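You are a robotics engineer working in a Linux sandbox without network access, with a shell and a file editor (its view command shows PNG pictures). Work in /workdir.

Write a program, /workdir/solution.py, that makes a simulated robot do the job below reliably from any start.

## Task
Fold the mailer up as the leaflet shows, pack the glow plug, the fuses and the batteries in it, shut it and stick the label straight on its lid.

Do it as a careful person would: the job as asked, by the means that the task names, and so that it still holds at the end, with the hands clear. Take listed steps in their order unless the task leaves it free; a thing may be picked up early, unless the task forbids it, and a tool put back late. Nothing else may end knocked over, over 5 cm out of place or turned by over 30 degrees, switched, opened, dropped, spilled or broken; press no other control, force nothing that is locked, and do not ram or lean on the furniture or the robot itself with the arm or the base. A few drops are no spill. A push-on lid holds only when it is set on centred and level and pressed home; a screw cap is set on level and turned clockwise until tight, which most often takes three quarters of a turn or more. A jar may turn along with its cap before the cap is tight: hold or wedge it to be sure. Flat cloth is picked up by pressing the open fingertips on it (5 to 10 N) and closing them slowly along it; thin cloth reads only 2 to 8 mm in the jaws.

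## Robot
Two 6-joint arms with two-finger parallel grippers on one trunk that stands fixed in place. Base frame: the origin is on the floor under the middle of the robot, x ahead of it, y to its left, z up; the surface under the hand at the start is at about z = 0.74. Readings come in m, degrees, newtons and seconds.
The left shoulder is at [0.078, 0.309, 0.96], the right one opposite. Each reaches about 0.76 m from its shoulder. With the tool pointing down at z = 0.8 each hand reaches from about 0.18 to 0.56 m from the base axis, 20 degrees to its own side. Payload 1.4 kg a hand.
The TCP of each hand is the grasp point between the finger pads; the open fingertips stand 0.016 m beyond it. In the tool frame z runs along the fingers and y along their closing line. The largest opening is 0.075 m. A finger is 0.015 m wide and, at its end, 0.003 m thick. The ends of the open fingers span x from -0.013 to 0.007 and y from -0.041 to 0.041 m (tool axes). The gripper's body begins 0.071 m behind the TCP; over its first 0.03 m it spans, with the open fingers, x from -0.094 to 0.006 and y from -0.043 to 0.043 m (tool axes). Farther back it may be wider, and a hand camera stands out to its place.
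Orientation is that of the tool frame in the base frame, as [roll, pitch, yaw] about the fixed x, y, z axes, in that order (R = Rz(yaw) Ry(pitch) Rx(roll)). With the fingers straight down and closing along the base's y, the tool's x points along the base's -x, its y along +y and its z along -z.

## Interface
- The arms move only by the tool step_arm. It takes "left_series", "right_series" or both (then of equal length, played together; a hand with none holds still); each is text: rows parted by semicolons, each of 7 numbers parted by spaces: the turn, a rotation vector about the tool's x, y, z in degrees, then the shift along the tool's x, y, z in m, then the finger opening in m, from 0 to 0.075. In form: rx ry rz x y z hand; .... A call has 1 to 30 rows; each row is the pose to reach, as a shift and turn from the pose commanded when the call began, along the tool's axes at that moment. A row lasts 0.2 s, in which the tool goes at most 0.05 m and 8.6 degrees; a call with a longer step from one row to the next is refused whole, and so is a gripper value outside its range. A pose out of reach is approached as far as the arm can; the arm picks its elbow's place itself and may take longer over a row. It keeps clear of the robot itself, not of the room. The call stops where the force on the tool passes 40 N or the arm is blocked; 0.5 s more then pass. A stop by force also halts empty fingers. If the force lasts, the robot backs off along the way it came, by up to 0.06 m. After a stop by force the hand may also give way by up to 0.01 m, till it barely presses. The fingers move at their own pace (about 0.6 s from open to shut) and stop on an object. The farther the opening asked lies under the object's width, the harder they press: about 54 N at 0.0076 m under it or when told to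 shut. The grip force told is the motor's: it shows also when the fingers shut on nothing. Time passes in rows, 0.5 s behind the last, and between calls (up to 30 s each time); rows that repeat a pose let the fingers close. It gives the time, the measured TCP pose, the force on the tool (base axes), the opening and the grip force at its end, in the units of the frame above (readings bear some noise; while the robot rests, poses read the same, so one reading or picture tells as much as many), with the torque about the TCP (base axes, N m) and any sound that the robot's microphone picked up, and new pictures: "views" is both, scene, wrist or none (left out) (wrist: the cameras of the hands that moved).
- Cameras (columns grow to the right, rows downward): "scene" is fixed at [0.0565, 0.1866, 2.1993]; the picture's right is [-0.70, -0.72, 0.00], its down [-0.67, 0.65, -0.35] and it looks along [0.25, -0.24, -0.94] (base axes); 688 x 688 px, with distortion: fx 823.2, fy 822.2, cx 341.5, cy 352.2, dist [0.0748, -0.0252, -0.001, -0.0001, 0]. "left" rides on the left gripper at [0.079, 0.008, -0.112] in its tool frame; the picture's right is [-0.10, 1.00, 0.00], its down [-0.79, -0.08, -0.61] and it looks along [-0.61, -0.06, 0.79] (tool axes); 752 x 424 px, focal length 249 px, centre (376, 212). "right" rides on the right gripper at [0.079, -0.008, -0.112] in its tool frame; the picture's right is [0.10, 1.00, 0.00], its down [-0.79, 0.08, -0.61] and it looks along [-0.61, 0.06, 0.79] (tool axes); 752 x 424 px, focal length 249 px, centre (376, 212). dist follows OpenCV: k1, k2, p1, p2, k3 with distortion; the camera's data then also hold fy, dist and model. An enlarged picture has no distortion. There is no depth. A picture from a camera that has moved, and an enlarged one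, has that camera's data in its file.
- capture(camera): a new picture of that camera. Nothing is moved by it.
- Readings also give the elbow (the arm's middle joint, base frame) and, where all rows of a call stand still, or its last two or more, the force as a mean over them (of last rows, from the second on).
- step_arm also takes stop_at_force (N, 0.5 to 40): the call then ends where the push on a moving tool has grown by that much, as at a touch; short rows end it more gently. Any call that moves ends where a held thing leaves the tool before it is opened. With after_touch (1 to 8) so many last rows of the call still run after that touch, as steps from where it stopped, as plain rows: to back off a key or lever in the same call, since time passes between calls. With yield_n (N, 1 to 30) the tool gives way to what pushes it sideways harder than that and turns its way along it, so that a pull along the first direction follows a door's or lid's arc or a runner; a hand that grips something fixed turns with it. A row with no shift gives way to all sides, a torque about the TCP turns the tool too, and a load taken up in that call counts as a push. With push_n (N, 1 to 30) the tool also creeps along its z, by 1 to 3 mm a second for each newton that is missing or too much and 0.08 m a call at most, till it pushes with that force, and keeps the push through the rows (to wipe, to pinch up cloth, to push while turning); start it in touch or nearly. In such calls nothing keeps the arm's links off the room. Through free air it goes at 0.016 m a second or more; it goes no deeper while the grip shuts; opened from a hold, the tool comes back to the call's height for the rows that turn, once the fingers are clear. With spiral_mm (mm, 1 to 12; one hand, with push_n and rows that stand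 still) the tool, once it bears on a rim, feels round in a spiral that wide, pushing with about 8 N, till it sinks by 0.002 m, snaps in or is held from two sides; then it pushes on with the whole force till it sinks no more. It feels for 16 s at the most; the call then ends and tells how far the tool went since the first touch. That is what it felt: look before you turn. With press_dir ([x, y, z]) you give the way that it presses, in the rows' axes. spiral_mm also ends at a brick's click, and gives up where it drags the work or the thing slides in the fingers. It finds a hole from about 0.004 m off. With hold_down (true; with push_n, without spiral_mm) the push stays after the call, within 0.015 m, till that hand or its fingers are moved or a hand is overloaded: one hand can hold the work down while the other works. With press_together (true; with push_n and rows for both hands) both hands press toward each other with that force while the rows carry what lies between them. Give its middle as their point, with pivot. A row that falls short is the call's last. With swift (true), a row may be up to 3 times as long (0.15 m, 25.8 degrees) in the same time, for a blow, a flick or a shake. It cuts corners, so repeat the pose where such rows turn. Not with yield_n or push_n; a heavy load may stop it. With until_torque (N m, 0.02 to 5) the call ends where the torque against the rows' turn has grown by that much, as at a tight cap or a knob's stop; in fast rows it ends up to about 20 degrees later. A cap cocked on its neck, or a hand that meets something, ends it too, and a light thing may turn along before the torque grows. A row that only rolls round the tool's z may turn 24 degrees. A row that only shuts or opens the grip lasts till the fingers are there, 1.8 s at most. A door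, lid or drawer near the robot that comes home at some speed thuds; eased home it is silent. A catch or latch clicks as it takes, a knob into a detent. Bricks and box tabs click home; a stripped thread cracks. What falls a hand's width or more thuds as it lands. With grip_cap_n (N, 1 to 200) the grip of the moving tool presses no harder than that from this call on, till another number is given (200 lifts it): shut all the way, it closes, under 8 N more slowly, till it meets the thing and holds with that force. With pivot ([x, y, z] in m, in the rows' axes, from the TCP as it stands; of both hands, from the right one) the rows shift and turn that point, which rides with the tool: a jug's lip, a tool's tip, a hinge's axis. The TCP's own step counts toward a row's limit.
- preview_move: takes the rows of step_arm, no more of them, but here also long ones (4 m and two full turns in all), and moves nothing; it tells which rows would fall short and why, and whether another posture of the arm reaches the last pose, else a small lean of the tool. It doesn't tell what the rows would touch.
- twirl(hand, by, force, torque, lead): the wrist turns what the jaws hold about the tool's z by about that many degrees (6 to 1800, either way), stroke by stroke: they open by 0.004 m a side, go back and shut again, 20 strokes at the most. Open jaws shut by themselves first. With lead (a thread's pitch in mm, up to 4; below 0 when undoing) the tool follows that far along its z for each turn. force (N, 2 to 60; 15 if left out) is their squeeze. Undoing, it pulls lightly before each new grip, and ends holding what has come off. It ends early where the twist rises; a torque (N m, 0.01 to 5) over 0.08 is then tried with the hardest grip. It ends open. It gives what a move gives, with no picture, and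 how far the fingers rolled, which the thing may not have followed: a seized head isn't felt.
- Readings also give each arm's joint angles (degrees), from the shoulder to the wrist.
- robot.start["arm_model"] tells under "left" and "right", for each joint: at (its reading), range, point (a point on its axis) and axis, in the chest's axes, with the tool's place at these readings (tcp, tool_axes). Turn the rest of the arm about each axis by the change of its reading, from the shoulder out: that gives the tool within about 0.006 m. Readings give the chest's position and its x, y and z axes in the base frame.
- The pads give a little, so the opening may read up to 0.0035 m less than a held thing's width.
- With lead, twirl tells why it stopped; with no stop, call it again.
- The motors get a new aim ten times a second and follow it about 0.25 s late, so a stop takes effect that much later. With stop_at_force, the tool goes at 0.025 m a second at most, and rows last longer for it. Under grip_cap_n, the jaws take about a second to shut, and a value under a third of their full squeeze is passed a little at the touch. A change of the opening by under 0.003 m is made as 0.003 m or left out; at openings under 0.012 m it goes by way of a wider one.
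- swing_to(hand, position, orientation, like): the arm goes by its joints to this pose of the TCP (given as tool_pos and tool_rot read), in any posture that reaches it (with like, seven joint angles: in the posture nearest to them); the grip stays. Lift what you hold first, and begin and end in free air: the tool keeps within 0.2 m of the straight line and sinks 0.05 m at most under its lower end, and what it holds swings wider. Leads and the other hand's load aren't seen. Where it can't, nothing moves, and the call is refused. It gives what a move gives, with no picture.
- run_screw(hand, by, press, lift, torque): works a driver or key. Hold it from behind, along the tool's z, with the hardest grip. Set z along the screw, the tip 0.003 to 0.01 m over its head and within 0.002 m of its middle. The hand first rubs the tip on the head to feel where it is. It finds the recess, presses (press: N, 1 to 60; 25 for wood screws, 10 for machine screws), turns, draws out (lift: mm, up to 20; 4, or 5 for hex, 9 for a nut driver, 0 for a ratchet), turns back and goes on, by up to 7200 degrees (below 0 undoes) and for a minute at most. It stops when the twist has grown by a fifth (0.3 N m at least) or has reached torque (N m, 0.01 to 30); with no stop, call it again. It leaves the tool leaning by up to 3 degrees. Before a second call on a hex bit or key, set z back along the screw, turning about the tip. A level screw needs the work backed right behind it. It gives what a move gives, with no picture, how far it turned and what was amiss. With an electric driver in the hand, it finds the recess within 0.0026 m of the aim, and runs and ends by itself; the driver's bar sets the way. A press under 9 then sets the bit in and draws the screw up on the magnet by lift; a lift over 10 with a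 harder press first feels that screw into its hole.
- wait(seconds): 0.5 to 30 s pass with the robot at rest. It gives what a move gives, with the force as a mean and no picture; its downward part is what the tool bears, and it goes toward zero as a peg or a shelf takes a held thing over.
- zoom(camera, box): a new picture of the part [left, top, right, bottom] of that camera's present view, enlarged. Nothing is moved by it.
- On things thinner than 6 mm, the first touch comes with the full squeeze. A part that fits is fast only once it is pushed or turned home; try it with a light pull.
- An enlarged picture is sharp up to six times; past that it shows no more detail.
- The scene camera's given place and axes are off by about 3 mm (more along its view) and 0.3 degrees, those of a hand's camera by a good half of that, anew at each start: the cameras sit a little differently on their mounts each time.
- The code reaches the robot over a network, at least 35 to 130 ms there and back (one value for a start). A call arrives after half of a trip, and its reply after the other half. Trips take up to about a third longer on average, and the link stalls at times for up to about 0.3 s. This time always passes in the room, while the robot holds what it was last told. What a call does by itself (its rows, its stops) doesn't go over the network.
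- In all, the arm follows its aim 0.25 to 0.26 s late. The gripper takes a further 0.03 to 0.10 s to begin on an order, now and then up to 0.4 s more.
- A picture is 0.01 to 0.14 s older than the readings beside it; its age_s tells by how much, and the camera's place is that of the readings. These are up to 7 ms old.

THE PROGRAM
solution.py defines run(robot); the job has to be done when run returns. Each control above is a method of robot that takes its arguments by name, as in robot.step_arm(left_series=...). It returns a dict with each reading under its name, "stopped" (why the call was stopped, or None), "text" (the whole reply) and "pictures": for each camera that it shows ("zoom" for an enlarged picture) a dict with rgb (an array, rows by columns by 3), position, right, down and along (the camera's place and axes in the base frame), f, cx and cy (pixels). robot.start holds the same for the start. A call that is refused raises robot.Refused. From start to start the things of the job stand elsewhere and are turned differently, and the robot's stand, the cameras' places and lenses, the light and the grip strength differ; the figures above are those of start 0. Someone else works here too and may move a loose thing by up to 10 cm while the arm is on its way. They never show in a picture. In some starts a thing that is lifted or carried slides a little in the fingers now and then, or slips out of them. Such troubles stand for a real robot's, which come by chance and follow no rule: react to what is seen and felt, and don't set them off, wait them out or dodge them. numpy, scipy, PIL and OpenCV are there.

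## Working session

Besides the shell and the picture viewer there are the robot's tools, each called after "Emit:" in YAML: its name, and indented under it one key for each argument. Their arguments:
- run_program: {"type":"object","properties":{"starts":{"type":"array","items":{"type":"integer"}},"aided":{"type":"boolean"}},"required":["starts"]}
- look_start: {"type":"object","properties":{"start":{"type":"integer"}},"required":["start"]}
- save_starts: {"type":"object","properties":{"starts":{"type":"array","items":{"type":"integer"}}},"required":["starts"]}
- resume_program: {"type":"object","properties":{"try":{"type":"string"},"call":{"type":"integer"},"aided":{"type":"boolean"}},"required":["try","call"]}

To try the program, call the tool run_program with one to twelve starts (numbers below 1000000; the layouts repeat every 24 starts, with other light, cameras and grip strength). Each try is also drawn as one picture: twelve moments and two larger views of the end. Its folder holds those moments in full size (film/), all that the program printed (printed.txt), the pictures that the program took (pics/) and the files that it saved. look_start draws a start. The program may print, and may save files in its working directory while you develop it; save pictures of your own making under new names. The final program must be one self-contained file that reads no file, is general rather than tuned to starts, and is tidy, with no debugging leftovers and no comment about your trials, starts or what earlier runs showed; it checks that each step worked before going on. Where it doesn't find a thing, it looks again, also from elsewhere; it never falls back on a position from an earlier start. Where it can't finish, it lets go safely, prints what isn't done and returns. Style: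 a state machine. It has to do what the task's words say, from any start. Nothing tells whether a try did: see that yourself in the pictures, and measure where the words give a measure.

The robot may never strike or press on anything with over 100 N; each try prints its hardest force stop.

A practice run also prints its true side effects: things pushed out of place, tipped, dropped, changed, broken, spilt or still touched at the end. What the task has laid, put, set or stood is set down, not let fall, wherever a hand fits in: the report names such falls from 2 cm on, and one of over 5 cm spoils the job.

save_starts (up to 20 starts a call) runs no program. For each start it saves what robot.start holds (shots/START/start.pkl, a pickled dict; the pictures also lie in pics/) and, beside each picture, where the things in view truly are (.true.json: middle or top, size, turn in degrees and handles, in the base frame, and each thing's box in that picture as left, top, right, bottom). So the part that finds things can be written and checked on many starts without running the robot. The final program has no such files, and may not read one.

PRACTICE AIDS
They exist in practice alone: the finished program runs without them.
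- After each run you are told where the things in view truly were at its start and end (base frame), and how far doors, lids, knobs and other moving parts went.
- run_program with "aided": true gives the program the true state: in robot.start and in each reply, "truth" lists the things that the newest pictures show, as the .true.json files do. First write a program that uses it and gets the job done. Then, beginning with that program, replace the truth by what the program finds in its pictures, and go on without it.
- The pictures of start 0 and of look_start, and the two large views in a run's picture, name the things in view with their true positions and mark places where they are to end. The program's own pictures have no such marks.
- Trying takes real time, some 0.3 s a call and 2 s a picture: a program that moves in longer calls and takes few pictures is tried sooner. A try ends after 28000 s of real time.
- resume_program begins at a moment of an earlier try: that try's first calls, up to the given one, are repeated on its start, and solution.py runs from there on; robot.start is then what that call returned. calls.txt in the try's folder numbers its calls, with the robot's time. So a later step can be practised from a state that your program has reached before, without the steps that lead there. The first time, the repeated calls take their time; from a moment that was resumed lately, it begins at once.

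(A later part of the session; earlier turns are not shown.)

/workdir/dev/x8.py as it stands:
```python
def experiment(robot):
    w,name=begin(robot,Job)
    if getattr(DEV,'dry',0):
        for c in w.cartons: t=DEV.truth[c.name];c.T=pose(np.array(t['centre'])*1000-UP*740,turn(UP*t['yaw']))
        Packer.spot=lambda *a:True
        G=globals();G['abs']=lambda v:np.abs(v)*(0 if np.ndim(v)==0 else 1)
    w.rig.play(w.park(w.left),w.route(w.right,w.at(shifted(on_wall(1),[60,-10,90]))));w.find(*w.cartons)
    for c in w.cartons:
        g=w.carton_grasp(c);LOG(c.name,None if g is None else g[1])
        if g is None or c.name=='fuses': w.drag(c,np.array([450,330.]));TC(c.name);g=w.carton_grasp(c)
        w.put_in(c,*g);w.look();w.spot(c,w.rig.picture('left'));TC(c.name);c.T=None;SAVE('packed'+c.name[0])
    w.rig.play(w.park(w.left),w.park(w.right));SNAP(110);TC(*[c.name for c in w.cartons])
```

```bash
cd /workdir; wc -l src/* dev/over.py dev/x8.py solution.py; cat src/00_geom*; cat src/10_arm*
```

```text
   120 src/00_geom.py
   253 src/10_arm.py
    99 src/20_model.py
   270 src/30_vision.py
   108 src/35_things.py
   526 src/40_skills.py
   111 src/45_goods.py
   101 src/60_job.py
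   149 dev/over.py
    12 dev/x8.py
  1750 solution.py
  3499 total
"""Folds a roll-end mailer, packs three cartons in it, shuts it and labels it.

Lengths are in millimetres, angles in degrees and forces in newtons; heights count from the table top.
The mailer's frame has its origin under the middle of the base, +y towards the lid and +x to the right.
A hand's pose is that of the middle of its fingertips, with the tool's axes.
"""
import re

import cv2
import numpy as np
from scipy.ndimage import map_coordinates
from scipy.spatial import cKDTree
from scipy.spatial.transform import Rotation

TABLE_Z = 740.0
UP = np.array([0.0, 0.0, 1.0])
HANDS = ('left', 'right')


class Trouble(Exception):
    """A step did not go as it should."""


# ---------------------------------------------------------------- geometry

def sin(a):
    return np.sin(np.radians(a))


def cos(a):
    return np.cos(np.radians(a))


def wrap(a, period=360):
    return (a + period / 2) % period - period / 2


def unit(v):
    return np.asarray(v, float) / np.linalg.norm(v)


def heading(a):
    return np.array([cos(a), sin(a), 0.0])


def bearing(v):
    return np.degrees(np.arctan2(v[1], v[0]))


def turn(v):
    """Rotation matrix of a rotation vector."""
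    return cv2.Rodrigues(np.radians(np.asarray(v, float)))[0]


def turn_of(R):
    return np.degrees(Rotation.from_matrix(R).as_rotvec())


def pose(p=(0, 0, 0), R=None):
    T = np.eye(4)
    T[:3, 3] = p
    if R is not None:
        T[:3, :3] = R
    return T


def flat_pose(x, y, yaw):
    return pose([x, y, 0], turn(UP * yaw))


def inv(T):
    return pose(-T[:3, :3].T @ T[:3, 3], T[:3, :3].T)


def apply(T, X):
    return np.asarray(X, float) @ T[:3, :3].T + T[:3, 3]


def shifted(T, v):
    return pose(T[:3, 3] + v, T[:3, :3])


def blend(A, B, t):
    return pose(A[:3, 3] + (B[:3, 3] - A[:3, 3]) * t, A[:3, :3] @ turn(turn_of(A[:3, :3].T @ B[:3, :3]) * t))


def gap(A, B):
    """Distance and angle between two poses."""
    return np.linalg.norm(A[:3, 3] - B[:3, 3]), np.linalg.norm(turn_of(A[:3, :3].T @ B[:3, :3]))


def rigid(axes):
    u, _, v = np.linalg.svd(np.array(axes, float).T)
    return u @ v


def attitude(camera, *leans):
    """Fingers down and the camera at a bearing; then the hand's top leans, by (bearing, angle) in turn."""
    R = np.column_stack([heading(camera), heading(camera - 90), -UP])
    for towards, angle in leans:
        R = turn(heading(towards + 90) * angle) @ R
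    return R


def rectangle(x0, x1, y0, y1):
    return np.array([(x0, y0), (x1, y0), (x1, y1), (x0, y1)], float)


def outside(outline, X):
    """How far points lie outside a convex, anticlockwise outline (negative: inside)."""
    edge = np.roll(outline, -1, 0) - outline
    normal = np.c_[edge[:, 1], -edge[:, 0]] / np.linalg.norm(edge, axis=1)[:, None]
    return (X[..., :2] @ normal.T - (outline * normal).sum(1)).max(-1)


def slope(f, x, h=0.05):
    """Jacobian by differences."""
    y = f(x)
    return np.array([(f(x + h * e) - y) / h for e in np.eye(len(x))]).T


# ---------------------------------------------------------------- arms

JOINTS = [0, 1, 3, 4, 5, 6]
TIP = pose([1, 0, 16])                                            # the fingertips, seen from the TCP
SERVO_GIVE = np.degrees(1 / np.array([80, 80, 80, 13, 13, 10.0]))   # degrees per N m
GEAR_GIVE = np.array([0.08, 0.065, 0.065, 0.2, 0.2, 0.2])         # the part that the readings miss
FRICTION = np.array([0.45, 1.1, 0.85, 0.65, 0.65, 0.65])          # how far a joint trails its command
SAG = np.array([0, -0.14, -0.03, 0, 0, 0])
NO_FORCE = np.zeros(3)


def finger_points(opening=0.0):
    """Points on the two fingers, in the hand's frame."""
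    points = []
    for z in np.arange(0, -72, -1.5):
        back = np.interp(z, [-71, -51, 0], [-96, -56, -6])
        thick = np.interp(z, [-76, -26, -16, 0], [25, 8, 6, 3])
        points += [(x, s * (opening / 2 + t), z) for x in np.linspace(back, 6, 5) for t in (0, thick) for s in (1, -1)]
    return np.array(points)


SHUT_FINGERS = finger_points()
HAND_POINTS = np.vstack([
    SHUT_FINGERS[::7],
    [(x, y, z) for x in np.linspace(-95, 5, 8) for y in np.linspace(-46, 46, 7) for z in (-87, -106)],      # body
    [(30 * cos(a) - 45, 30 * sin(a), -z) for a in range(0, 360, 45) for z in range(120, 241, 20)],         # motor
    [(x, y, z) for x in range(0, 101, 20) for y in (-22, 0, 22) for z in (-124, -150)]])                   # camera


def standing(R, x, y, z=0.0, opening=0.0):
    """The pose in which the lowest point of the fingers is at height z."""
    return pose([x, y, z - (finger_points(opening)[:20] @ R[2]).min()], R)


class Arm:
    """Kinematics of one arm, what it was last told, and where it truly is."""

    def __init__(self, name, start):
        model = start['arm_model'][name]
        chest = np.array(start['chest position']) * 1000 - UP * TABLE_Z
        self.name = name
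        self.side = 1 if name == 'left' else -1
        self.zero = np.array(model['at'])[JOINTS]
        self.low, self.high = np.array(model['range'])[JOINTS].T
        self.points = np.array(model['point'])[JOINTS] * 1000 + chest
        self.axes = np.array([unit(a) for a in np.array(model['axis'])[JOINTS]])
        self.end = pose(np.array(model['tcp']) * 1000 + chest, rigid(model['tool_axes'])) @ TIP
        self.offset = np.zeros(6)       # true joint angles less their readings
        self.trim = np.zeros(6)         # added to the command to take out what is left of the friction
        self.sense = np.zeros(6)        # the way each joint last moved
        self.force = NO_FORCE
        self.shape = HAND_POINTS        # with those of what it carries
        self.read(start)
        self.opening = self.width
        self.resign()

    def read(self, reply):
        R = Rotation.from_euler('xyz', reply[self.name + '_tool_rot'], degrees=True).as_matrix()
        self.reading = pose(np.array(reply[self.name + '_tool_pos']) * 1000 - UP * TABLE_Z, R) @ TIP
        self.angles = self.solve(self.reading, np.array(reply[self.name + '_joint angles'])[JOINTS])[0]
        self.width = reply[self.name + '_gripper_width'] * 1000
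        self.felt = np.array(reply[self.name + '_contact_force'])

    def resign(self):
        """After a stop the robot holds the pose that it reads."""
        self.command, self.force, self.trim = self.reading, NO_FORCE, np.zeros(6)
        self.aim = self.angles + self.offset

    def forward(self, q, jacobian=False):
        T, points, axes = np.eye(4), [], []
        for point, axis, angle in zip(self.points, self.axes, q - self.zero):
            points.append(apply(T, point))
            axes.append(T[:3, :3] @ axis)
            R = turn(axis * angle)
            T = T @ pose(point - R @ point, R)
        T = T @ self.end
        if not jacobian:
            return T
        return T, np.vstack([np.radians(np.cross(axes, T[:3, 3] - points).T), np.transpose(axes)])

    def solve(self, T, q):
        """Joint angles for a pose, from a guess, and by how much they miss it."""
        weight = np.array([1, 1, 1, 3, 3, 3.0])
        for _ in range(40):
            F, J = self.forward(q, True)
            error = np.r_[T[:3, 3] - F[:3, 3], turn_of(T[:3, :3] @ F[:3, :3].T)] * weight
            if np.abs(error).max() < 0.02:
                break
            J = J * weight[:, None]
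            step = J.T @ np.linalg.solve(J @ J.T + 0.03 * np.eye(6), error)
            last, q = q, np.clip(q + step * min(1, 25 / np.abs(step).max()), self.low, self.high)
            if np.abs(q - last).max() < 1e-3:
                break
        return q, np.linalg.norm(error)

    def posture(self, T):
        """Joint angles for a pose anywhere, or None if it is out of reach."""
        swing = bearing(T[:3, 3] - self.points[0])
        roll = wrap(swing + 180 - bearing(T[:3, 0]))
        q, miss = self.solve(T, np.array([-self.side * swing, 45, 75, 50, 90, -self.side * np.clip(roll, -110, 110)]))
        return q if miss < 1 and (q > self.low + 2).all() and (q < self.high - 2).all() else None

    def torques(self, q, force):
        return np.degrees(self.forward(q, True)[1][:3].T @ force) / 1000

    def true_pose(self, offset=None):
        offset = self.offset if offset is None else offset
        return self.forward(self.angles + offset - GEAR_GIVE * self.torques(self.angles, self.force))

    def order(self, q, force):
        """The pose to command so that the joints come to q while the fingertips push with this force."""
        self.sense = np.clip(self.sense + (q - self.aim) / 0.05, -1, 1)
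        self.trim = self.trim * np.exp(-np.abs(q - self.aim).max() / 20)
        self.aim, self.force = q, force
        lead = FRICTION * self.sense + SAG + self.trim + (SERVO_GIVE + GEAR_GIVE) * self.torques(q, force)
        return self.forward(np.clip(q - self.offset + lead, self.low, self.high))


class Path:
    """Rows of one hand: joint angles, the force to push with and the opening."""

    def __init__(self, arm):
        self.arm, self.rows = arm, []
        self.q, self.force, self.opening = arm.aim, arm.force, arm.opening

    @property
    def pose(self):
        return self.arm.forward(self.q)

    def add(self, q, force):
        self.q, self.force = q, force
        self.rows.append((q, force, self.opening))

    def to(self, T, force=NO_FORCE, step=30, rows=1):
        """In a straight line."""
        A, before = self.pose, self.force
        distance, angle = gap(A, T)
        n = int(max(rows, np.ceil(distance / step), np.ceil(angle / 7)))
        for t in np.arange(1, n + 1) / n:
            q, miss = self.arm.solve(blend(A, T, t), self.q)
            if miss > 12:
                raise Trouble('the %s hand cannot reach its place' % self.arm.name)
            self.add(q, before + (force - before) * t)
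        return self

    def by(self, v, **options):
        return self.to(shifted(self.pose, v), **options)

    def swing(self, T):
        """By the joints, through free air."""
        start, goal = self.q, self.arm.posture(T)
        if goal is None:
            raise Trouble('the %s hand cannot reach its place' % self.arm.name)
        distance, angle = gap(self.pose, T)
        n = int(max(1, np.ceil(distance / 38), np.ceil(angle / 7), np.ceil(np.abs(goal - start).max() / 9)))
        for t in np.arange(1, n + 1) / n:
            self.add(start + (goal - start) * t, NO_FORCE)
        return self

    def grip(self, opening):
        self.opening = opening
        return self

    def dwell(self, rows=1):
        for _ in range(rows):
            self.add(self.q, self.force)
        return self


class Rig:
    """The robot: plays paths and takes pictures."""

    def __init__(self, robot):
        self.robot = robot
        self.arms = {name: Arm(name, robot.start) for name in HANDS}
        self.clicks = 0

    def take(self, reply):
        for arm in self.arms.values():
            if arm.name + '_tool_pos' in reply:
                arm.read(reply)
        self.clicks += str(reply.get('heard')).count('click')
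        return reply

    def play(self, *paths, loaded=False, **options):
        """Plays the paths together. Raises Trouble if the robot stops on the way or, when loaded, loses its load."""
        n = max(len(p.rows) for p in paths)
        arms = [p.dwell(n - len(p.rows)).arm for p in paths]
        rows = [[(p.arm.order(*p.rows[i][:2]), p.rows[i][2]) for p in paths] for i in range(n)]
        while rows:
            rows = self.short_steps(arms, rows)
            chunk = rows[:30]
            series = {arm.name + '_series': '; '.join(self.row_text(arm, *row[k]) for row in chunk)
                      for k, arm in enumerate(arms)}
            stopped = self.take(self.robot.step_arm(**series, **options))['stopped']
            if stopped and 'left the tool' in stopped and not loaded:
                rows = rows[int(re.search(r'\d+', stopped).group()):] or rows[-1:]
                for arm in arms:
                    arm.command = arm.reading
                continue
            for arm, (T, opening) in zip(arms, chunk[-1]):
                arm.command, arm.opening = T, opening
            if stopped:
                for arm in arms:
                    arm.resign()
                raise Trouble(stopped)
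            rows = rows[30:]

    @staticmethod
    def short_steps(arms, rows):
        """The same rows, with more between those that lie too far apart."""
        steps, last = [], [arm.command for arm in arms]
        for row in rows:
            parts = max(int(max(d / 44, a / 8)) + 1 for d, a in map(gap, last, [T for T, _ in row]))
            for t in np.arange(1, parts + 1) / parts:
                steps.append([(blend(A, B, t), opening) for A, (B, opening) in zip(last, row)])
            last = [T for T, _ in row]
        return steps

    @staticmethod
    def row_text(arm, T, opening):
        D = TIP @ inv(arm.command) @ T @ inv(TIP)
        return ' '.join('%.5f' % v for v in np.r_[turn_of(D[:3, :3]), D[:3, 3] / 1000, opening / 1000])

    def swing_to(self, arm, T):
        """Moves a hand to a pose by the robot's own means, which also tells what it is commanded to."""
        tool = T @ inv(TIP)
        self.take(self.robot.swing_to(
            hand=arm.name, position=((tool[:3, 3] + UP * TABLE_Z) / 1000).tolist(),
            orientation=Rotation.from_matrix(tool[:3, :3]).as_euler('xyz', degrees=True).tolist(),
            like=np.insert(arm.posture(T), 2, 0).tolist()))
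        arm.resign()
        arm.command = T

    def settle(self, arm, T, within=1.5, tries=3):
        """Brings a free hand that is near a pose onto it."""
        for _ in range(tries):
            if gap(arm.true_pose(), T)[0] <= within:
                break
            goal = arm.solve(T, arm.aim)[0]
            lag = arm.aim - (arm.angles + arm.offset)
            arm.trim = np.clip(arm.trim + 0.8 * lag, -1.5, 1.5)
            path = Path(arm)
            path.add(goal, NO_FORCE)
            self.play(path)

    def wait(self, seconds):
        self.take(self.robot.wait(seconds=seconds))

    def picture(self, camera):
        return Picture(self.take(self.robot.capture(camera=camera))['pictures'][camera], camera)
```

Emit:
resume_program:
  try: "038_start44"
  call: 249
  aided: true

```text
start 44: the program ran to its end; ended at 464 s after 65 calls; force stops 0; side effects: none; picture: runs/049_start44/film.png
truly, at the start (base frame, m): mailer middle [0.43, 0.029, 0.741], turned 169.0 degrees; glow plug middle [0.342, 0.237, 0.749], turned 74.0 degrees; mailer inside top [0.43, 0.025, 0.743], turned 169.0 degrees; fuses middle [0.62, 0.158, 0.748], turned -116.0 degrees; batteries middle [0.474, 0.239, 0.748], turned -46.0 degrees; label middle [0.425, -0.518, 0.815], turned -54.0 degrees; mailer right lid wing middle [0.297, -0.119, 0.741], turned to 0.0 degrees (shut 90.0, open 0.0); mailer right back ear middle [0.302, -0.032, 0.741], turned to 0.0 degrees (shut 90.0, open 0.0); mailer lid middle [0.398, -0.138, 0.741], turned to -0.0 degrees (shut 90.0, open 0.0); mailer back wall middle [0.414, -0.056, 0.741], turned to -0.0 degrees (shut 90.0, open 0.0); mailer tuck flap middle [0.383, -0.217, 0.741], turned to -0.0 degrees (shut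 90.0, open 0.0); mailer right front ear middle [0.333, 0.133, 0.741], turned to -0.0 degrees (shut 90.0, open 0.0); mailer right outer wall middle [0.31, 0.052, 0.741], turned to -0.0 degrees (shut 90.0, open 0.0); mailer right wall top middle [0.278, 0.058, 0.741], turned to -0.0 degrees (shut 90.0, open 0.0); mailer right inner wall middle [0.247, 0.064, 0.741], turned to -0.0 degrees (shut 90.0, open 0.0); mailer left lid wing middle [0.5, -0.158, 0.741], turned to 0.0 degrees (shut 90.0, open 0.0)
truly, at the end (base frame, m): mailer middle [0.496, -0.052, 0.741], turned -129.0 degrees; glow plug middle [0.483, -0.04, 0.752], turned 51.0 degrees; mailer inside top [0.499, -0.054, 0.743], turned -129.0 degrees; fuses middle [0.528, -0.033, 0.762], turned 143.0 degrees; batteries middle [0.428, 0.26, 0.748], turned 7.0 degrees; label middle [0.425, -0.518, 0.815], turned -54.0 degrees; mailer right lid wing middle [0.476, -0.169, 0.855], turned to 0.1 degrees (shut 90.0, open 0.0); mailer right wall top middle [0.439, -0.121, 0.799], turned to 92.8 degrees (shut 90.0, open 0.0); mailer right outer wall middle [0.437, -0.124, 0.771], turned to 89.5 degrees (shut 90.0, open 0.0); mailer right inner wall middle [0.441, -0.118, 0.771], turned to 86.5 degrees (shut 90.0, open 0.0); mailer tuck flap middle [0.531, -0.08, 0.929], turned to 40.8 degrees (shut 90.0, open 0.0); mailer lid middle [0.542, -0.089, 0.854], turned to -1.5 degrees (shut 90.0, open 0.0); mailer front wall middle [0.452, -0.016, 0.77], turned to 89.4 degrees (shut 90.0, open 0.0); mailer back wall middle [0.54, -0.088, 0.771], turned to 89.4 degrees (shut 90.0, open 0.0); mailer left wall top middle [0.553, 0.018, 0.799], turned to 93.5 degrees (shut 90.0, open 0.0); mailer left outer wall middle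 [0.555, 0.021, 0.771], turned to 89.5 degrees (shut 90.0, open 0.0)
truly, parts that move: mailer right lid wing turns from 90 (shut) to 0 (open) degrees: 0 at the start, 0 to 0.1 on the way, 0.1 at the end; mailer right back ear turns from 90 (shut) to 0 (open) degrees: 0 at the start, 0 to 89.5 on the way, 89.5 at the end; mailer lid turns from 90 (shut) to 0 (open) degrees: -0 at the start, -10.1 to 7.6 on the way, -1.5 at the end; mailer back wall turns from 90 (shut) to 0 (open) degrees: -0 at the start, -0 to 89.4 on the way, 89.4 at the end; mailer tuck flap turns from 90 (shut) to 0 (open) degrees: -0 at the start, -0 to 48 on the way, 40.8 at the end; mailer right front ear turns from 90 (shut) to 0 (open) degrees: -0 at the start, -0 to 89.5 on the way, 89.5 at the end; mailer right outer wall turns from 90 (shut) to 0 (open) degrees: -0 at the start, -0 to 89.5 on the way, 89.5 at the end; mailer right wall top turns from 90 (shut) to 0 (open) degrees: -0 at the start, -0 to 92.8 on the way, 92.8 at the end
se Trouble('the %s was not where it had been' % thing.name)
<run_path>.Trouble: the batteries was not where it had been
```

```bash
cd /workdir; cat src/20_model.py src/30_vision.py src/35_things.py
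```

```text
# ---------------------------------------------------------------- the mailer's shape

HALF = 1.4      # half the thickness of the card


def quarter(x, y, r, first):
    return [(x + r * cos(a), y + r * sin(a)) for a in first + np.linspace(0, 90, 5)]


def cut_pattern():
    """For each panel: its parent, a point on its crease, the way away from the crease, and its outline."""
    flap = [(-77.7, 224.3), (77.7, 224.3)] + quarter(55.7, 255, 22, 0) + quarter(-55.7, 255, 22, 90)
    ear = [(90, 60), (138.5, 60), (142.5, 64), (142.5, 97), (118, 111), (90, 113)]
    wing = [(82, 117), (95, 120.3), (105, 127.3), (115, 139), (131.5, 163.5), (131.5, 201), (82, 218)]
    inner = [(158, -54), (214.7, -51), (214.7, 51), (158, 54)]
    panels = {'base': (None, (0, 0), (0, 1), rectangle(-93.2, 93.2, -56.6, 56.6)),
              'front': ('base', (0, -56.6), (0, -1), rectangle(-90, 90, -114.8, -56.6)),
              'back': ('base', (0, 56.6), (0, 1), rectangle(-90, 90, 56.6, 114.8)),
              'lid': ('back', (0, 114.8), (0, 1), rectangle(-82, 82, 114.8, 224.3)),
              'flap': ('lid', (0, 224.3), (0, 1), flap)}
    for s, side in ((1, 'right '), (-1, 'left ')):
        def mirrored(outline, t=1):
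            return (np.array(outline) * (s, t))[::s * t]
        panels[side + 'front ear'] = ('front', (s * 90, 0), (s, 0), mirrored(ear, -1))
        panels[side + 'back ear'] = ('back', (s * 90, 0), (s, 0), mirrored(ear))
        panels[side + 'outer'] = ('base', (s * 93.2, 0), (s, 0), mirrored(rectangle(93.2, 151.2, -58.2, 58.2)))
        panels[side + 'top'] = (side + 'outer', (s * 151.2, 0), (s, 0), mirrored(rectangle(151.2, 158, -55, 55)))
        panels[side + 'inner'] = (side + 'top', (s * 158, 0), (s, 0), mirrored(inner))
        panels[side + 'wing'] = ('lid', (s * 82, 0), (s, 0), mirrored(wing))
    return ({n: p[0] for n, p in panels.items()}, {n: np.r_[p[1], 0.0] for n, p in panels.items()},
            {n: np.r_[p[2], 0.0] for n, p in panels.items()}, {n: np.array(p[3], float) for n, p in panels.items()})


PARENT, CREASE, AWAY, OUTLINE = cut_pattern()
PANELS = list(PARENT)
SLOTS = [rectangle(x - 2.2, x + 2.2, y - 12, y + 12) for x in (-86.2, 86.2) for y in (-30, 30)]


def panel_frames(angles):
    """Where each panel's flat coordinates lie in the mailer's frame at these crease angles."""
    frames = {'base': pose(UP * HALF)}
    for name in PANELS[1:]:
        away = AWAY[name]
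        R = turn(np.array([away[1], -away[0], 0]) * angles[name])
        frames[name] = frames[PARENT[name]] @ pose(CREASE[name] - R @ CREASE[name], R)
    return frames


def edge_samples(spacing=4):
    """Points along all cut edges and creases: panel number, place, tangent, outward normal, is a crease."""
    samples = []
    loops = [(name, OUTLINE[name], 1) for name in PANELS] + [('base', slot, -1) for slot in SLOTS]
    for name, outline, sign in loops:
        joined = [other for other in PANELS if PARENT[other] == name or PARENT[name] == other]
        for a, b in zip(outline, np.roll(outline, -1, 0)):
            along = unit(b - a)
            out = sign * np.array([along[1], -along[0]])
            n = max(1, int(np.linalg.norm(b - a) / spacing))
            for p in a + np.outer((np.arange(n) + 0.5) / n, b - a):
                notch = name == 'front' and abs(p[0]) < 12 and p[1] < -114
                tab = name.endswith('inner') and abs(p[0]) > 214 and 18 < abs(p[1]) < 42
                beyond = [other for other in joined if outside(OUTLINE[other], p + out / 2) < 0]
                if not notch and beyond in ([], [PARENT[name]]):
                    samples.append([PANELS.index(name), *(p + out * 3 * tab), 0, *along, 0, *out, 0, len(beyond)])
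    samples = np.array(samples)
    return samples[:, 0].astype(int), samples[:, 1:4], samples[:, 4:7], samples[:, 7:10], samples[:, 10] > 0


EDGE_PANEL, EDGE_POINT, EDGE_TANGENT, EDGE_OUT, EDGE_IS_CREASE = edge_samples()


def card_met(frames, eye, X, skip=None):
    """For rays from the eye through points X: how far along (1 at X) each first meets card, and which panel."""
    depth, which = np.full(len(X), np.inf), np.full(len(X), -1)
    for i, name in enumerate(PANELS):
        back = inv(frames[name])
        origin = apply(back, eye)
        rays = apply(back, X) - origin
        t = (np.sign(origin[2]) * HALF - origin[2]) / np.where(abs(rays[:, 2]) < 1e-9, 1e-9, rays[:, 2])
        spot = origin + t[:, None] * rays
        met = (t > 0) & (t < depth) & (outside(OUTLINE[name], spot) < 0)
        if name == 'base':
            met &= outside(SLOTS[-1], abs(spot)) > 0
        if skip is not None:
            met &= skip != i
        depth[met], which[met] = t[met], i
    return depth, which



def card_distance(angles, X):
    """How near points in the mailer's frame come to the card."""
    nearest = np.inf
    for name, F in panel_frames(angles).items():
        Y = apply(inv(F), X)
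        Y = Y[abs(Y[:, 2]) < 40]
        nearest = min(nearest, np.hypot(np.maximum(outside(OUTLINE[name], Y), 0), Y[:, 2]).min(initial=40))
    return nearest

# ---------------------------------------------------------------- pictures

class Picture:
    """One picture with its camera's data, and the colour measures that tell card from the rest."""

    def __init__(self, data, camera):
        self.camera = camera
        self.rgb = np.asarray(data['rgb'])
        self.size = np.array(self.rgb.shape[1::-1])
        self.focal = np.array([data['f'], data.get('fy', data['f'])])
        self.centre = np.array([data['cx'], data['cy']]) - 0.5
        self.distortion = data.get('dist')
        self.pose = pose(np.array(data['position']) * 1000 - UP * TABLE_Z,
                         rigid([data['right'], data['down'], data['along']]))
        self.log = np.log(cv2.GaussianBlur(self.rgb.astype(np.float32), (0, 0), 0.8) + 10)
        self.light = self.log.mean(2)
        self.warmth = self.log[..., 0] - self.log[..., 2]
        counts, edges = np.histogram(self.warmth[self.light > 4.2], np.arange(-0.4, 0.4, 0.02))
        self.card_warmth = edges[counts.argmax()] + 0.25
        self.dark = 3.8 if camera == 'scene' else np.median(self.light[300:380, 320:430]) + 0.35

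    def pixels(self, X, C):
        """Where points appear to a camera whose pose, in the points' frame, is C."""
        Y = (X - C[:3, 3]) @ C[:3, :3]
        x = Y[..., :2] / np.maximum(Y[..., 2:], 1)
        if self.distortion is not None:
            k1, k2, p1, p2, k3 = self.distortion
            r, a, b = np.minimum((x * x).sum(-1, keepdims=True), 1), x[..., :1], x[..., 1:]
            x = x * (1 + k1 * r + k2 * r ** 2 + k3 * r ** 3) + np.concatenate(
                [2 * p1 * a * b + p2 * (r + 2 * a * a), p1 * (r + 2 * b * b) + 2 * p2 * a * b], -1)
        return x * self.focal + self.centre

    def is_card(self):
        green = (self.log[..., 0] - self.log[..., 1]) / np.maximum(self.warmth, 0.01)
        return (self.warmth > self.card_warmth) & (self.warmth < self.card_warmth + 0.75) & (green < 0.6) & (self.light > 3.8)

    def shows(self, U, border=3):
        return ((U > border) & (U < self.size - 1 - border)).all(-1)

    @staticmethod
    def sample(layer, U):
        return map_coordinates(layer, [U[..., 1], U[..., 0]], order=1, mode='nearest')


def edge_places(angles, chosen, faces):
    """Edge samples in the mailer's frame, on the given faces of the card, and their panels' axes."""
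    frames = panel_frames(angles)
    F = np.array([frames[name] for name in PANELS])[EDGE_PANEL[chosen]]
    local = EDGE_POINT[chosen] + np.outer(faces, UP * HALF)
    return np.einsum('nij,nj->ni', F[:, :3, :3], local) + F[:, :3, 3], F[:, :3, :3]


def edges_in_view(picture, C, angles):
    """The edge samples a camera sees: number, face, pixel, outward normal, and whether no card lies behind."""
    eye, frames = C[:3, 3], panel_frames(angles)
    X, R = edge_places(angles, slice(None), np.zeros(len(EDGE_PANEL)))
    distance = np.linalg.norm(eye - X, axis=1)
    facing = ((eye - X) * R[:, :, 2]).sum(1) / distance
    faces = np.sign(facing)
    X = X + faces[:, None] * HALF * R[:, :, 2]
    U = picture.pixels(X, C)
    along = picture.pixels(X + np.einsum('nij,nj->ni', R, EDGE_TANGENT), C) - U
    out = picture.pixels(X + np.einsum('nij,nj->ni', R, EDGE_OUT), C) - U
    length = np.linalg.norm(along, axis=1) + 1e-9
    N = np.c_[along[:, 1], -along[:, 0]] / length[:, None]
    N *= np.sign((N * out).sum(1))[:, None]
    folded = np.array([abs(angles.get(name, 0)) > 35 for name in PANELS])[EDGE_PANEL]
    seen = np.flatnonzero(((X - eye) @ C[:3, 2] > 25) & picture.shows(U) & (abs(facing) > 0.08)
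                          & (length * distance > 0.25 * picture.focal[0]) & (folded | ~EDGE_IS_CREASE))
    seen = seen[(1 - card_met(frames, eye, X[seen], EDGE_PANEL[seen])[0]) * distance[seen] < 1.5]
    beyond = X[seen] + (N[seen] @ C[:3, :2].T) * (3.5 + distance[seen, None] / picture.focal[0])
    return seen, faces[seen], U[seen], N[seen], card_met(frames, eye, beyond)[1] < 0


def edge_candidates(picture, U, N, rim, reach):
    """Along each normal: where edges lie, how strong they are, and whether a hand hides the place."""
    s = np.arange(-reach - 1.5, reach + 1.6, 0.5)
    line = U[:, None] + s[None, :, None] * N[:, None]
    warmth, light = picture.sample(picture.warmth, line), picture.sample(picture.light, line)
    card = (warmth > picture.card_warmth) & (light > 3.4)
    rim_step = (warmth[:, :-4] - warmth[:, 4:]) * card[:, :-4]
    inner_step = 2 * abs(light[:, :-4] - light[:, 4:]) * card[:, :-4]
    step = np.where(rim[:, None], rim_step, inner_step)
    before, middle, after = step[:, :-2], step[:, 1:-1], step[:, 2:]
    peak = (middle >= before) & (middle > after) & (middle > 0.12)
    place = s[3:-3] + 0.25 * (before - after) / np.minimum(before - 2 * middle + after, -1e-6)
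    hidden = ((light < picture.dark) & ~card)[:, abs(s) < 4].any(1)
    return np.where(peak, place, 0), peak * np.minimum(middle / 0.25, 1), hidden


class View:
    """A picture and the pose that its camera is thought to have in the mailer's frame."""

    def __init__(self, picture, C):
        self.picture, self.C = picture, C
        self.pivot = np.zeros(3) if picture.camera == 'scene' else C[:3, 3] + 150 * C[:3, 2]

    def nudged(self, x):
        R = turn(x[3:6])
        return pose(self.pivot + R @ (self.C[:3, 3] - self.pivot) + x[:3], R @ self.C[:3, :3])

    def nudge_to(self, C):
        D = C @ inv(self.C)
        return np.r_[apply(D, self.pivot) - self.pivot, turn_of(D[:3, :3])]


class EdgeFit:
    """Fits the cameras' poses in the mailer's frame, and the loose creases' angles, to the edges in pictures."""

    def __init__(self, views, spread, angles, loose, nudges, reaches):
        self.views, self.first_angles, self.loose, self.n = views, angles, list(loose), len(spread)
        self.x = np.r_[nudges, np.zeros(len(loose))]
        self.prior = np.diag(np.r_[np.zeros(self.n), [1 / loose[name] ** 2 for name in self.loose]])
        self.prior[:self.n, :self.n] = np.linalg.inv(spread)
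        for reach in reaches:
            self.improve(reach)
        self.angles = self.angles_at(self.x[self.n:])
        self.merit = self.matched - self.missed - self.x @ self.prior @ self.x

    def angles_at(self, changes):
        return {**self.first_angles, **{name: self.first_angles[name] + c for name, c in zip(self.loose, changes)}}

    def evidence(self, number, reach):
        """For the edges in one view: their Jacobian, which are rims, and what the picture has near them."""
        view, columns = self.views[number], np.r_[6 * number:6 * number + 6, self.n:len(self.x)]
        x = self.x[columns]
        edges = edges_in_view(view.picture, view.nudged(x), self.angles_at(x[6:]))
        seen, faces, U, N, rim = [part[edges[-1] | (reach <= 12)] for part in edges]

        def offsets(x):
            X = edge_places(self.angles_at(x[6:]), seen, faces)[0]
            return ((view.picture.pixels(X, view.nudged(x)) - U) * N).sum(1)

        J = np.zeros((len(seen), len(self.x)))
        J[:, columns] = slope(offsets, x)
        return (J, rim, *edge_candidates(view.picture, U, N, rim, reach), U, np.full(len(U), number))

    def improve(self, reach):
        parts = zip(*[self.evidence(number, reach) for number in range(len(self.views))])
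        J, rim, place, strength, hidden, U, number = map(np.concatenate, parts)
        change, each = np.zeros(len(self.x)), np.arange(len(J))
        for scale in reach * np.array([0.7, 0.5, 0.4, 0.3, 0.3]):
            score = strength / (1 + ((place - (J @ change)[:, None]) / scale) ** 2) ** 2
            best = score.argmax(1)
            weight = score[each, best] * np.where(rim, 1, 0.5) / (4 * scale ** 2 + 1)
            H = J.T @ (J * weight[:, None]) + self.prior
            change = np.linalg.solve(H, J.T @ (weight * place[each, best]) - self.prior @ self.x)
        self.x = self.x + change
        self.covariance = np.linalg.inv(H)
        good = (strength[each, best] > 0) & (abs(place[each, best] - J @ change) < 1.5)
        self.matched, self.missed = int(good.sum()), int((~good & ~hidden & rim).sum())
        self.marks = U, good, rim, hidden, number


# ---------------------------------------------------------------- what is known

UNSURE = 10     # a crease's doubt from which on any angle is tried for it


class Tracker:
    """A Kalman filter on the arms' joint offsets, the cameras' mounts and the mailer's place; and its creases."""

    OFFSETS = {'left': slice(0, 6), 'right': slice(9, 15)}
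    MOUNTS = {'left': slice(6, 9), 'right': slice(15, 18)}
    SCENE, PLACE = slice(18, 24), slice(24, 27)
    UNMODELLED = np.array([1.0, 1.0, 1.0, 0.25, 0.25, 0.25])
    SURPRISE = np.diag(([1.0] * 6 + [0] * 3) * 2 + [0] * 6 + [6, 6, 2]) ** 2

    def __init__(self, rig):
        self.rig = rig
        self.x = np.zeros(27)
        arm = [1.2, 1.2, 1.5, 2.0, 2.0, 2.0, 1.0, 1.0, 1.0]
        self.P = np.diag(arm + arm + [3, 3, 5, 0.3, 0.3, 0.3] + [100, 100, 30]) ** 2
        self.angles = {name: 0.0 for name in PANELS[1:]}
        self.doubt = {name: 0.0 for name in PANELS[1:]}
        self.postures = {name: arm.angles for name, arm in rig.arms.items()}

    @property
    def M(self):
        return flat_pose(*self.x[self.PLACE])

    def place(self, x, y, yaw, shift=10, twist=3):
        """The mailer is now about here."""
        self.x[self.PLACE] = x, y, yaw
        self.P[self.PLACE, :] = self.P[:, self.PLACE] = 0
        self.disturb(shift, twist)

    def disturb(self, shift, twist):
        self.P[self.PLACE, self.PLACE] += np.diag([shift, shift, twist]) ** 2

    def camera(self, picture, x=None):
        """The true pose of the camera that has just taken this picture."""
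        x = self.x if x is None else x
        if picture.camera == 'scene':
            error = x[self.SCENE]
            return picture.pose @ pose(error[:3], turn(error[3:]))
        arm = self.rig.arms[picture.camera]
        mount = inv(arm.forward(arm.angles)) @ picture.pose
        return arm.true_pose(x[self.OFFSETS[arm.name]]) @ mount @ pose(x[self.MOUNTS[arm.name]])

    def search(self, picture, middle, span, twist):
        """The place (x, y, yaw) within these bounds at which the mailer's shape covers the most card."""
        C = self.camera(picture)
        frames = panel_frames(self.angles)
        X, R = edge_places(self.angles, slice(None, None, 5), np.zeros(len(EDGE_PANEL[::5])))
        out = np.einsum('nij,nj->ni', R, EDGE_OUT[::5])
        bare = card_met(frames, apply(inv(self.M), C[:3, 3]), X + 12 * out)[1] < 0
        points = np.vstack([X - 12 * out, (X + 12 * out)[bare]])
        weights = np.r_[np.ones(len(X)), -np.ones(bare.sum())]
        card = np.where(picture.is_card(), 1, -0.4).astype(np.float32)

        def best(middle, span, twist, step):
            blur = 0.4 * step * picture.focal[0] / np.linalg.norm(C[:3, 3] - [*middle[:2], 0])
            layer = cv2.copyMakeBorder(cv2.GaussianBlur(card, (0, 0), blur), 1, 1, 1, 1, cv2.BORDER_CONSTANT, 0)
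            steps = np.arange(-span, span + 1, step)
            places = np.array([(middle[0] + x, middle[1] + y, 0) for x in steps for y in steps])
            found = []
            for yaw in middle[2] + np.arange(-twist, twist + 1, step / 2):
                U = picture.pixels(places[:, None] + points @ turn(UP * yaw).T, C)
                U = np.clip(U + 1.5, 0, picture.size + 1).astype(int)
                scores = layer[U[..., 1], U[..., 0]] @ weights
                found.append((scores.max(), *places[scores.argmax(), :2], yaw))
            return sorted(found, reverse=True)

        return max(best(rough[1:], 18, 9, 6)[0] for rough in best(middle, span, twist, 20)[:5])[1:]

    def expect(self, angles, doubt):
        """These creases have been bent, to about these angles."""
        self.angles.update(angles)
        self.doubt.update({name: max(doubt, self.doubt[name]) for name in angles})

    def observe(self, *pictures):
        """Fits the mailer to pictures just taken, and tells whether it was there."""
        for name in [picture.camera for picture in pictures if picture.camera in HANDS]:
            now, joints = self.rig.arms[name].angles, self.OFFSETS[name]
            moved, self.postures[name] = abs(now - self.postures[name]), now
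            self.P[joints, joints] += np.diag(np.minimum(0.1 + 0.012 * moved + 0.008 * moved.max(), 0.9) ** 2)

        def relative(picture, x):
            return inv(flat_pose(*x[self.PLACE])) @ self.camera(picture, x)

        views = [View(picture, relative(picture, self.x)) for picture in pictures]
        J = slope(lambda x: np.concatenate([view.nudge_to(relative(view.picture, x)) for view in views]), self.x)
        loose = {name: doubt for name, doubt in self.doubt.items() if doubt > 1.5}
        guesses = []
        for P, reaches, odds in ((self.P, [12], 15), (self.P + self.SURPRISE, [30, 20, 12], 0), (self.P + self.SURPRISE, [12], 0)):
            spread = J @ P @ J.T + np.diag(np.tile(self.UNMODELLED, len(views)) ** 2)
            fit = EdgeFit(views, spread, self.angles, loose, np.zeros(len(J)), reaches + [8, 5, 3, 3])
            guesses.append((fit.merit + odds, fit, P, spread))
        _, fit, P, spread = max(guesses, key=lambda guess: guess[0])
        self.why = [round(g[0]) for g in guesses]
        for name in [name for name in loose if loose[name] >= UNSURE]:
            for angle in np.arange(0, 111, 10):
                if abs(angle - fit.angles[name]) > 5:
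                    other = EdgeFit(views, spread, {**fit.angles, name: angle}, loose, fit.x[:fit.n], [8, 8, 5, 3, 3])
                    fit = other if other.merit > fit.merit + 8 else fit
        self.last_fit = fit
        if fit.matched < 50 or fit.missed > 0.6 * fit.matched:
            return False
        gain = P @ J.T @ np.linalg.inv(spread)
        self.x = self.x + gain @ fit.x[:fit.n]
        self.P = P - gain @ (spread - fit.covariance[:fit.n, :fit.n]) @ gain.T
        self.angles.update(fit.angles)
        for name, variance in zip(loose, fit.covariance.diagonal()[fit.n:]):
            self.doubt[name] = min(loose[name], 3 * variance ** 0.5 + 0.2 * loose[name])
        for name, arm in self.rig.arms.items():
            change = self.x[self.OFFSETS[name]] - arm.offset
            arm.offset, arm.aim = arm.offset + change, arm.aim + change
        return True


# ---------------------------------------------------------------- the cartons and the label

class Thing:
    """A block of known size and colour that lies level. T is the pose of its middle, or None while it is not found."""

    def __init__(self, name, size, height, tint=None):
        self.name, self.size, self.height, self.tint = name, np.array(size, float), height, tint
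        self.corners = np.array([(x, y, z) for x in (-1, 1) for y in (-1, 1) for z in (-1, 1)]) * self.size / 2
        self.T = None

    def mask(self, picture):
        """The pixels that have its colour, and the white print among them."""
        table = picture.light > 4.2
        tint = picture.log[..., ::2] - picture.log[..., 1:2]
        tint = tint - np.median(tint[table], 0)
        share = tint @ unit(self.tint)
        share = share * (share > 0.9 * np.linalg.norm(tint, axis=2)) / np.linalg.norm(self.tint)
        core = cv2.morphologyEx((share > 0.45).astype(np.uint8), cv2.MORPH_OPEN, np.ones((2, 2), np.uint8))
        near = cv2.dilate(core, cv2.getStructuringElement(cv2.MORPH_ELLIPSE, (23, 23))) > 0
        bright = picture.light > np.median(picture.light[table]) + 0.28
        return (core > 0) | near & (bright | (share > 0.3) & (picture.light > np.median(picture.light[table]) - 0.1))

    def plausible(self, picture, C, T):
        return True

    def distance(self, X):
        """How far points lie from it."""
        return np.linalg.norm(np.maximum(abs(apply(inv(self.T), X)) - self.size / 2, 0), axis=-1)

    def outline(self, picture, C, T):
        U = picture.pixels(apply(T, self.corners), C)
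        return U[cv2.convexHull(U.astype(np.float32), returnPoints=False).ravel()]

    def blobs(self, picture, C):
        """For each patch of about the right size: its place, its rim and the pixels to a millimetre there."""
        mask = cv2.morphologyEx(self.mask(picture).astype(np.uint8), cv2.MORPH_CLOSE, np.ones((7, 7), np.uint8))
        for rim in cv2.findContours(mask, cv2.RETR_EXTERNAL, cv2.CHAIN_APPROX_NONE)[0]:
            ray = C[:3, :3] @ np.r_[(rim[:, 0].mean(0) - picture.centre) / picture.focal, 1]
            depth = (self.height - C[2, 3]) / min(ray[2], -1e-3)
            if len(rim) > 20 and 0 < depth < 2500:
                T = pose(C[:3, 3] + depth * ray)
                if 0.3 < cv2.contourArea(rim) / cv2.contourArea(self.outline(picture, C, T).astype(np.float32)) < 2.5:
                    yield T[:3, 3], rim[:, 0].astype(float), picture.focal[0] / depth

    def sight(self, picture, C):
        """Its pose in a picture taken from the camera pose C, or None."""
        found = []
        for place, rim, scale in self.blobs(picture, C):
            tolerance = 1 + scale

            def placed(x):
                return pose(place + x[:3], turn(UP * x[3]))

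            def misses(x):
                return (outside(self.outline(picture, C, placed(x)), rim) + 0.5) / tolerance

            for yaw in range(0, 360, 60):
                x = np.array([0, 0, 0, yaw], float)
                for width in (8, 8, 4, 4, 2, 2, 1, 1, 1):
                    J, r = slope(misses, x), misses(x)
                    weighted = J.T / (1 + (r / width) ** 2) ** 2
                    x -= np.linalg.solve(weighted @ J + np.diag([0.01, 0.01, 0.3, 0.01]), weighted @ r + [0, 0, 0.3 * x[2], 0])
                T = placed(x)
                outline = self.outline(picture, C, T)
                marks = np.vstack([np.linspace(a, b, 2 + int(np.linalg.norm(b - a)))
                                   for a, b in zip(outline, np.roll(outline, -1, 0))])
                share = (cKDTree(rim).query(marks)[0] < tolerance + 0.5).mean()
                if share > 0.7 and abs(x[2]) < 0.06 * abs(C[2, 3] - self.height) + 5 and self.plausible(picture, C, T):
                    found.append((share, T))
        self.share = max([f[0] for f in found], default=0)
        return max(found, key=lambda entry: entry[0])[1] if found else None


class Label(Thing):
    """The label on its feeder. Its y points from its free end into the feeder."""

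    def __init__(self):
        super().__init__('label', (62, 84, 0.2), 75)

    def distance(self, X):
        """How far points lie from the feeder, with the label on it."""
        return np.linalg.norm(np.maximum(abs(apply(inv(self.T), X) - [0, 30, -37]) - [61, 72, 38], 0), axis=-1)

    def mask(self, picture):
        return picture.light > np.percentile(picture.light, 99.8) - 0.3

    def plausible(self, picture, C, T):
        """The dark feeder lies round its far end, and the lighter table beyond its free end."""
        spots = np.array([(x, y, 0) for x in (-42, -20, 0, 20, 42) for y in (10, 30, 55, 80) if y > 50 or abs(x) > 40])
        far, near = (picture.sample(picture.light, picture.pixels(apply(T, spots * way), C)) for way in (1, -1))
        dark, warmth = np.percentile(far, 75), picture.sample(picture.warmth, picture.pixels(apply(T, spots), C))
        return np.median(warmth) < picture.card_warmth and dark < np.percentile(picture.light, 99.8) - 0.9 and dark < np.percentile(near, 75) - 0.2


class Carton(Thing):
    """One of the goods. berth is its place in the mailer, with the bearing of the camera and the roll of the hand there."""

    def __init__(self, name, size, tint, berth, leans):
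        super().__init__(name, size, size[2] / 2, tint)
        self.berth, self.leans, self.packed = berth, leans, False


def goods():
    return [Carton('glow plug', (100, 22, 19), (-0.72, -0.47), (0, -26, 180, 7), (12, 25, 0, 35)),
            Carton('fuses', (60, 40, 16), (1.08, -0.04), (-30, 20, -90, 0), (35, 30, 40)),
            Carton('batteries', (50, 36, 16), (-0.5, 0.58), (30, 19, -90, 0), (35, 30, 40))]
```

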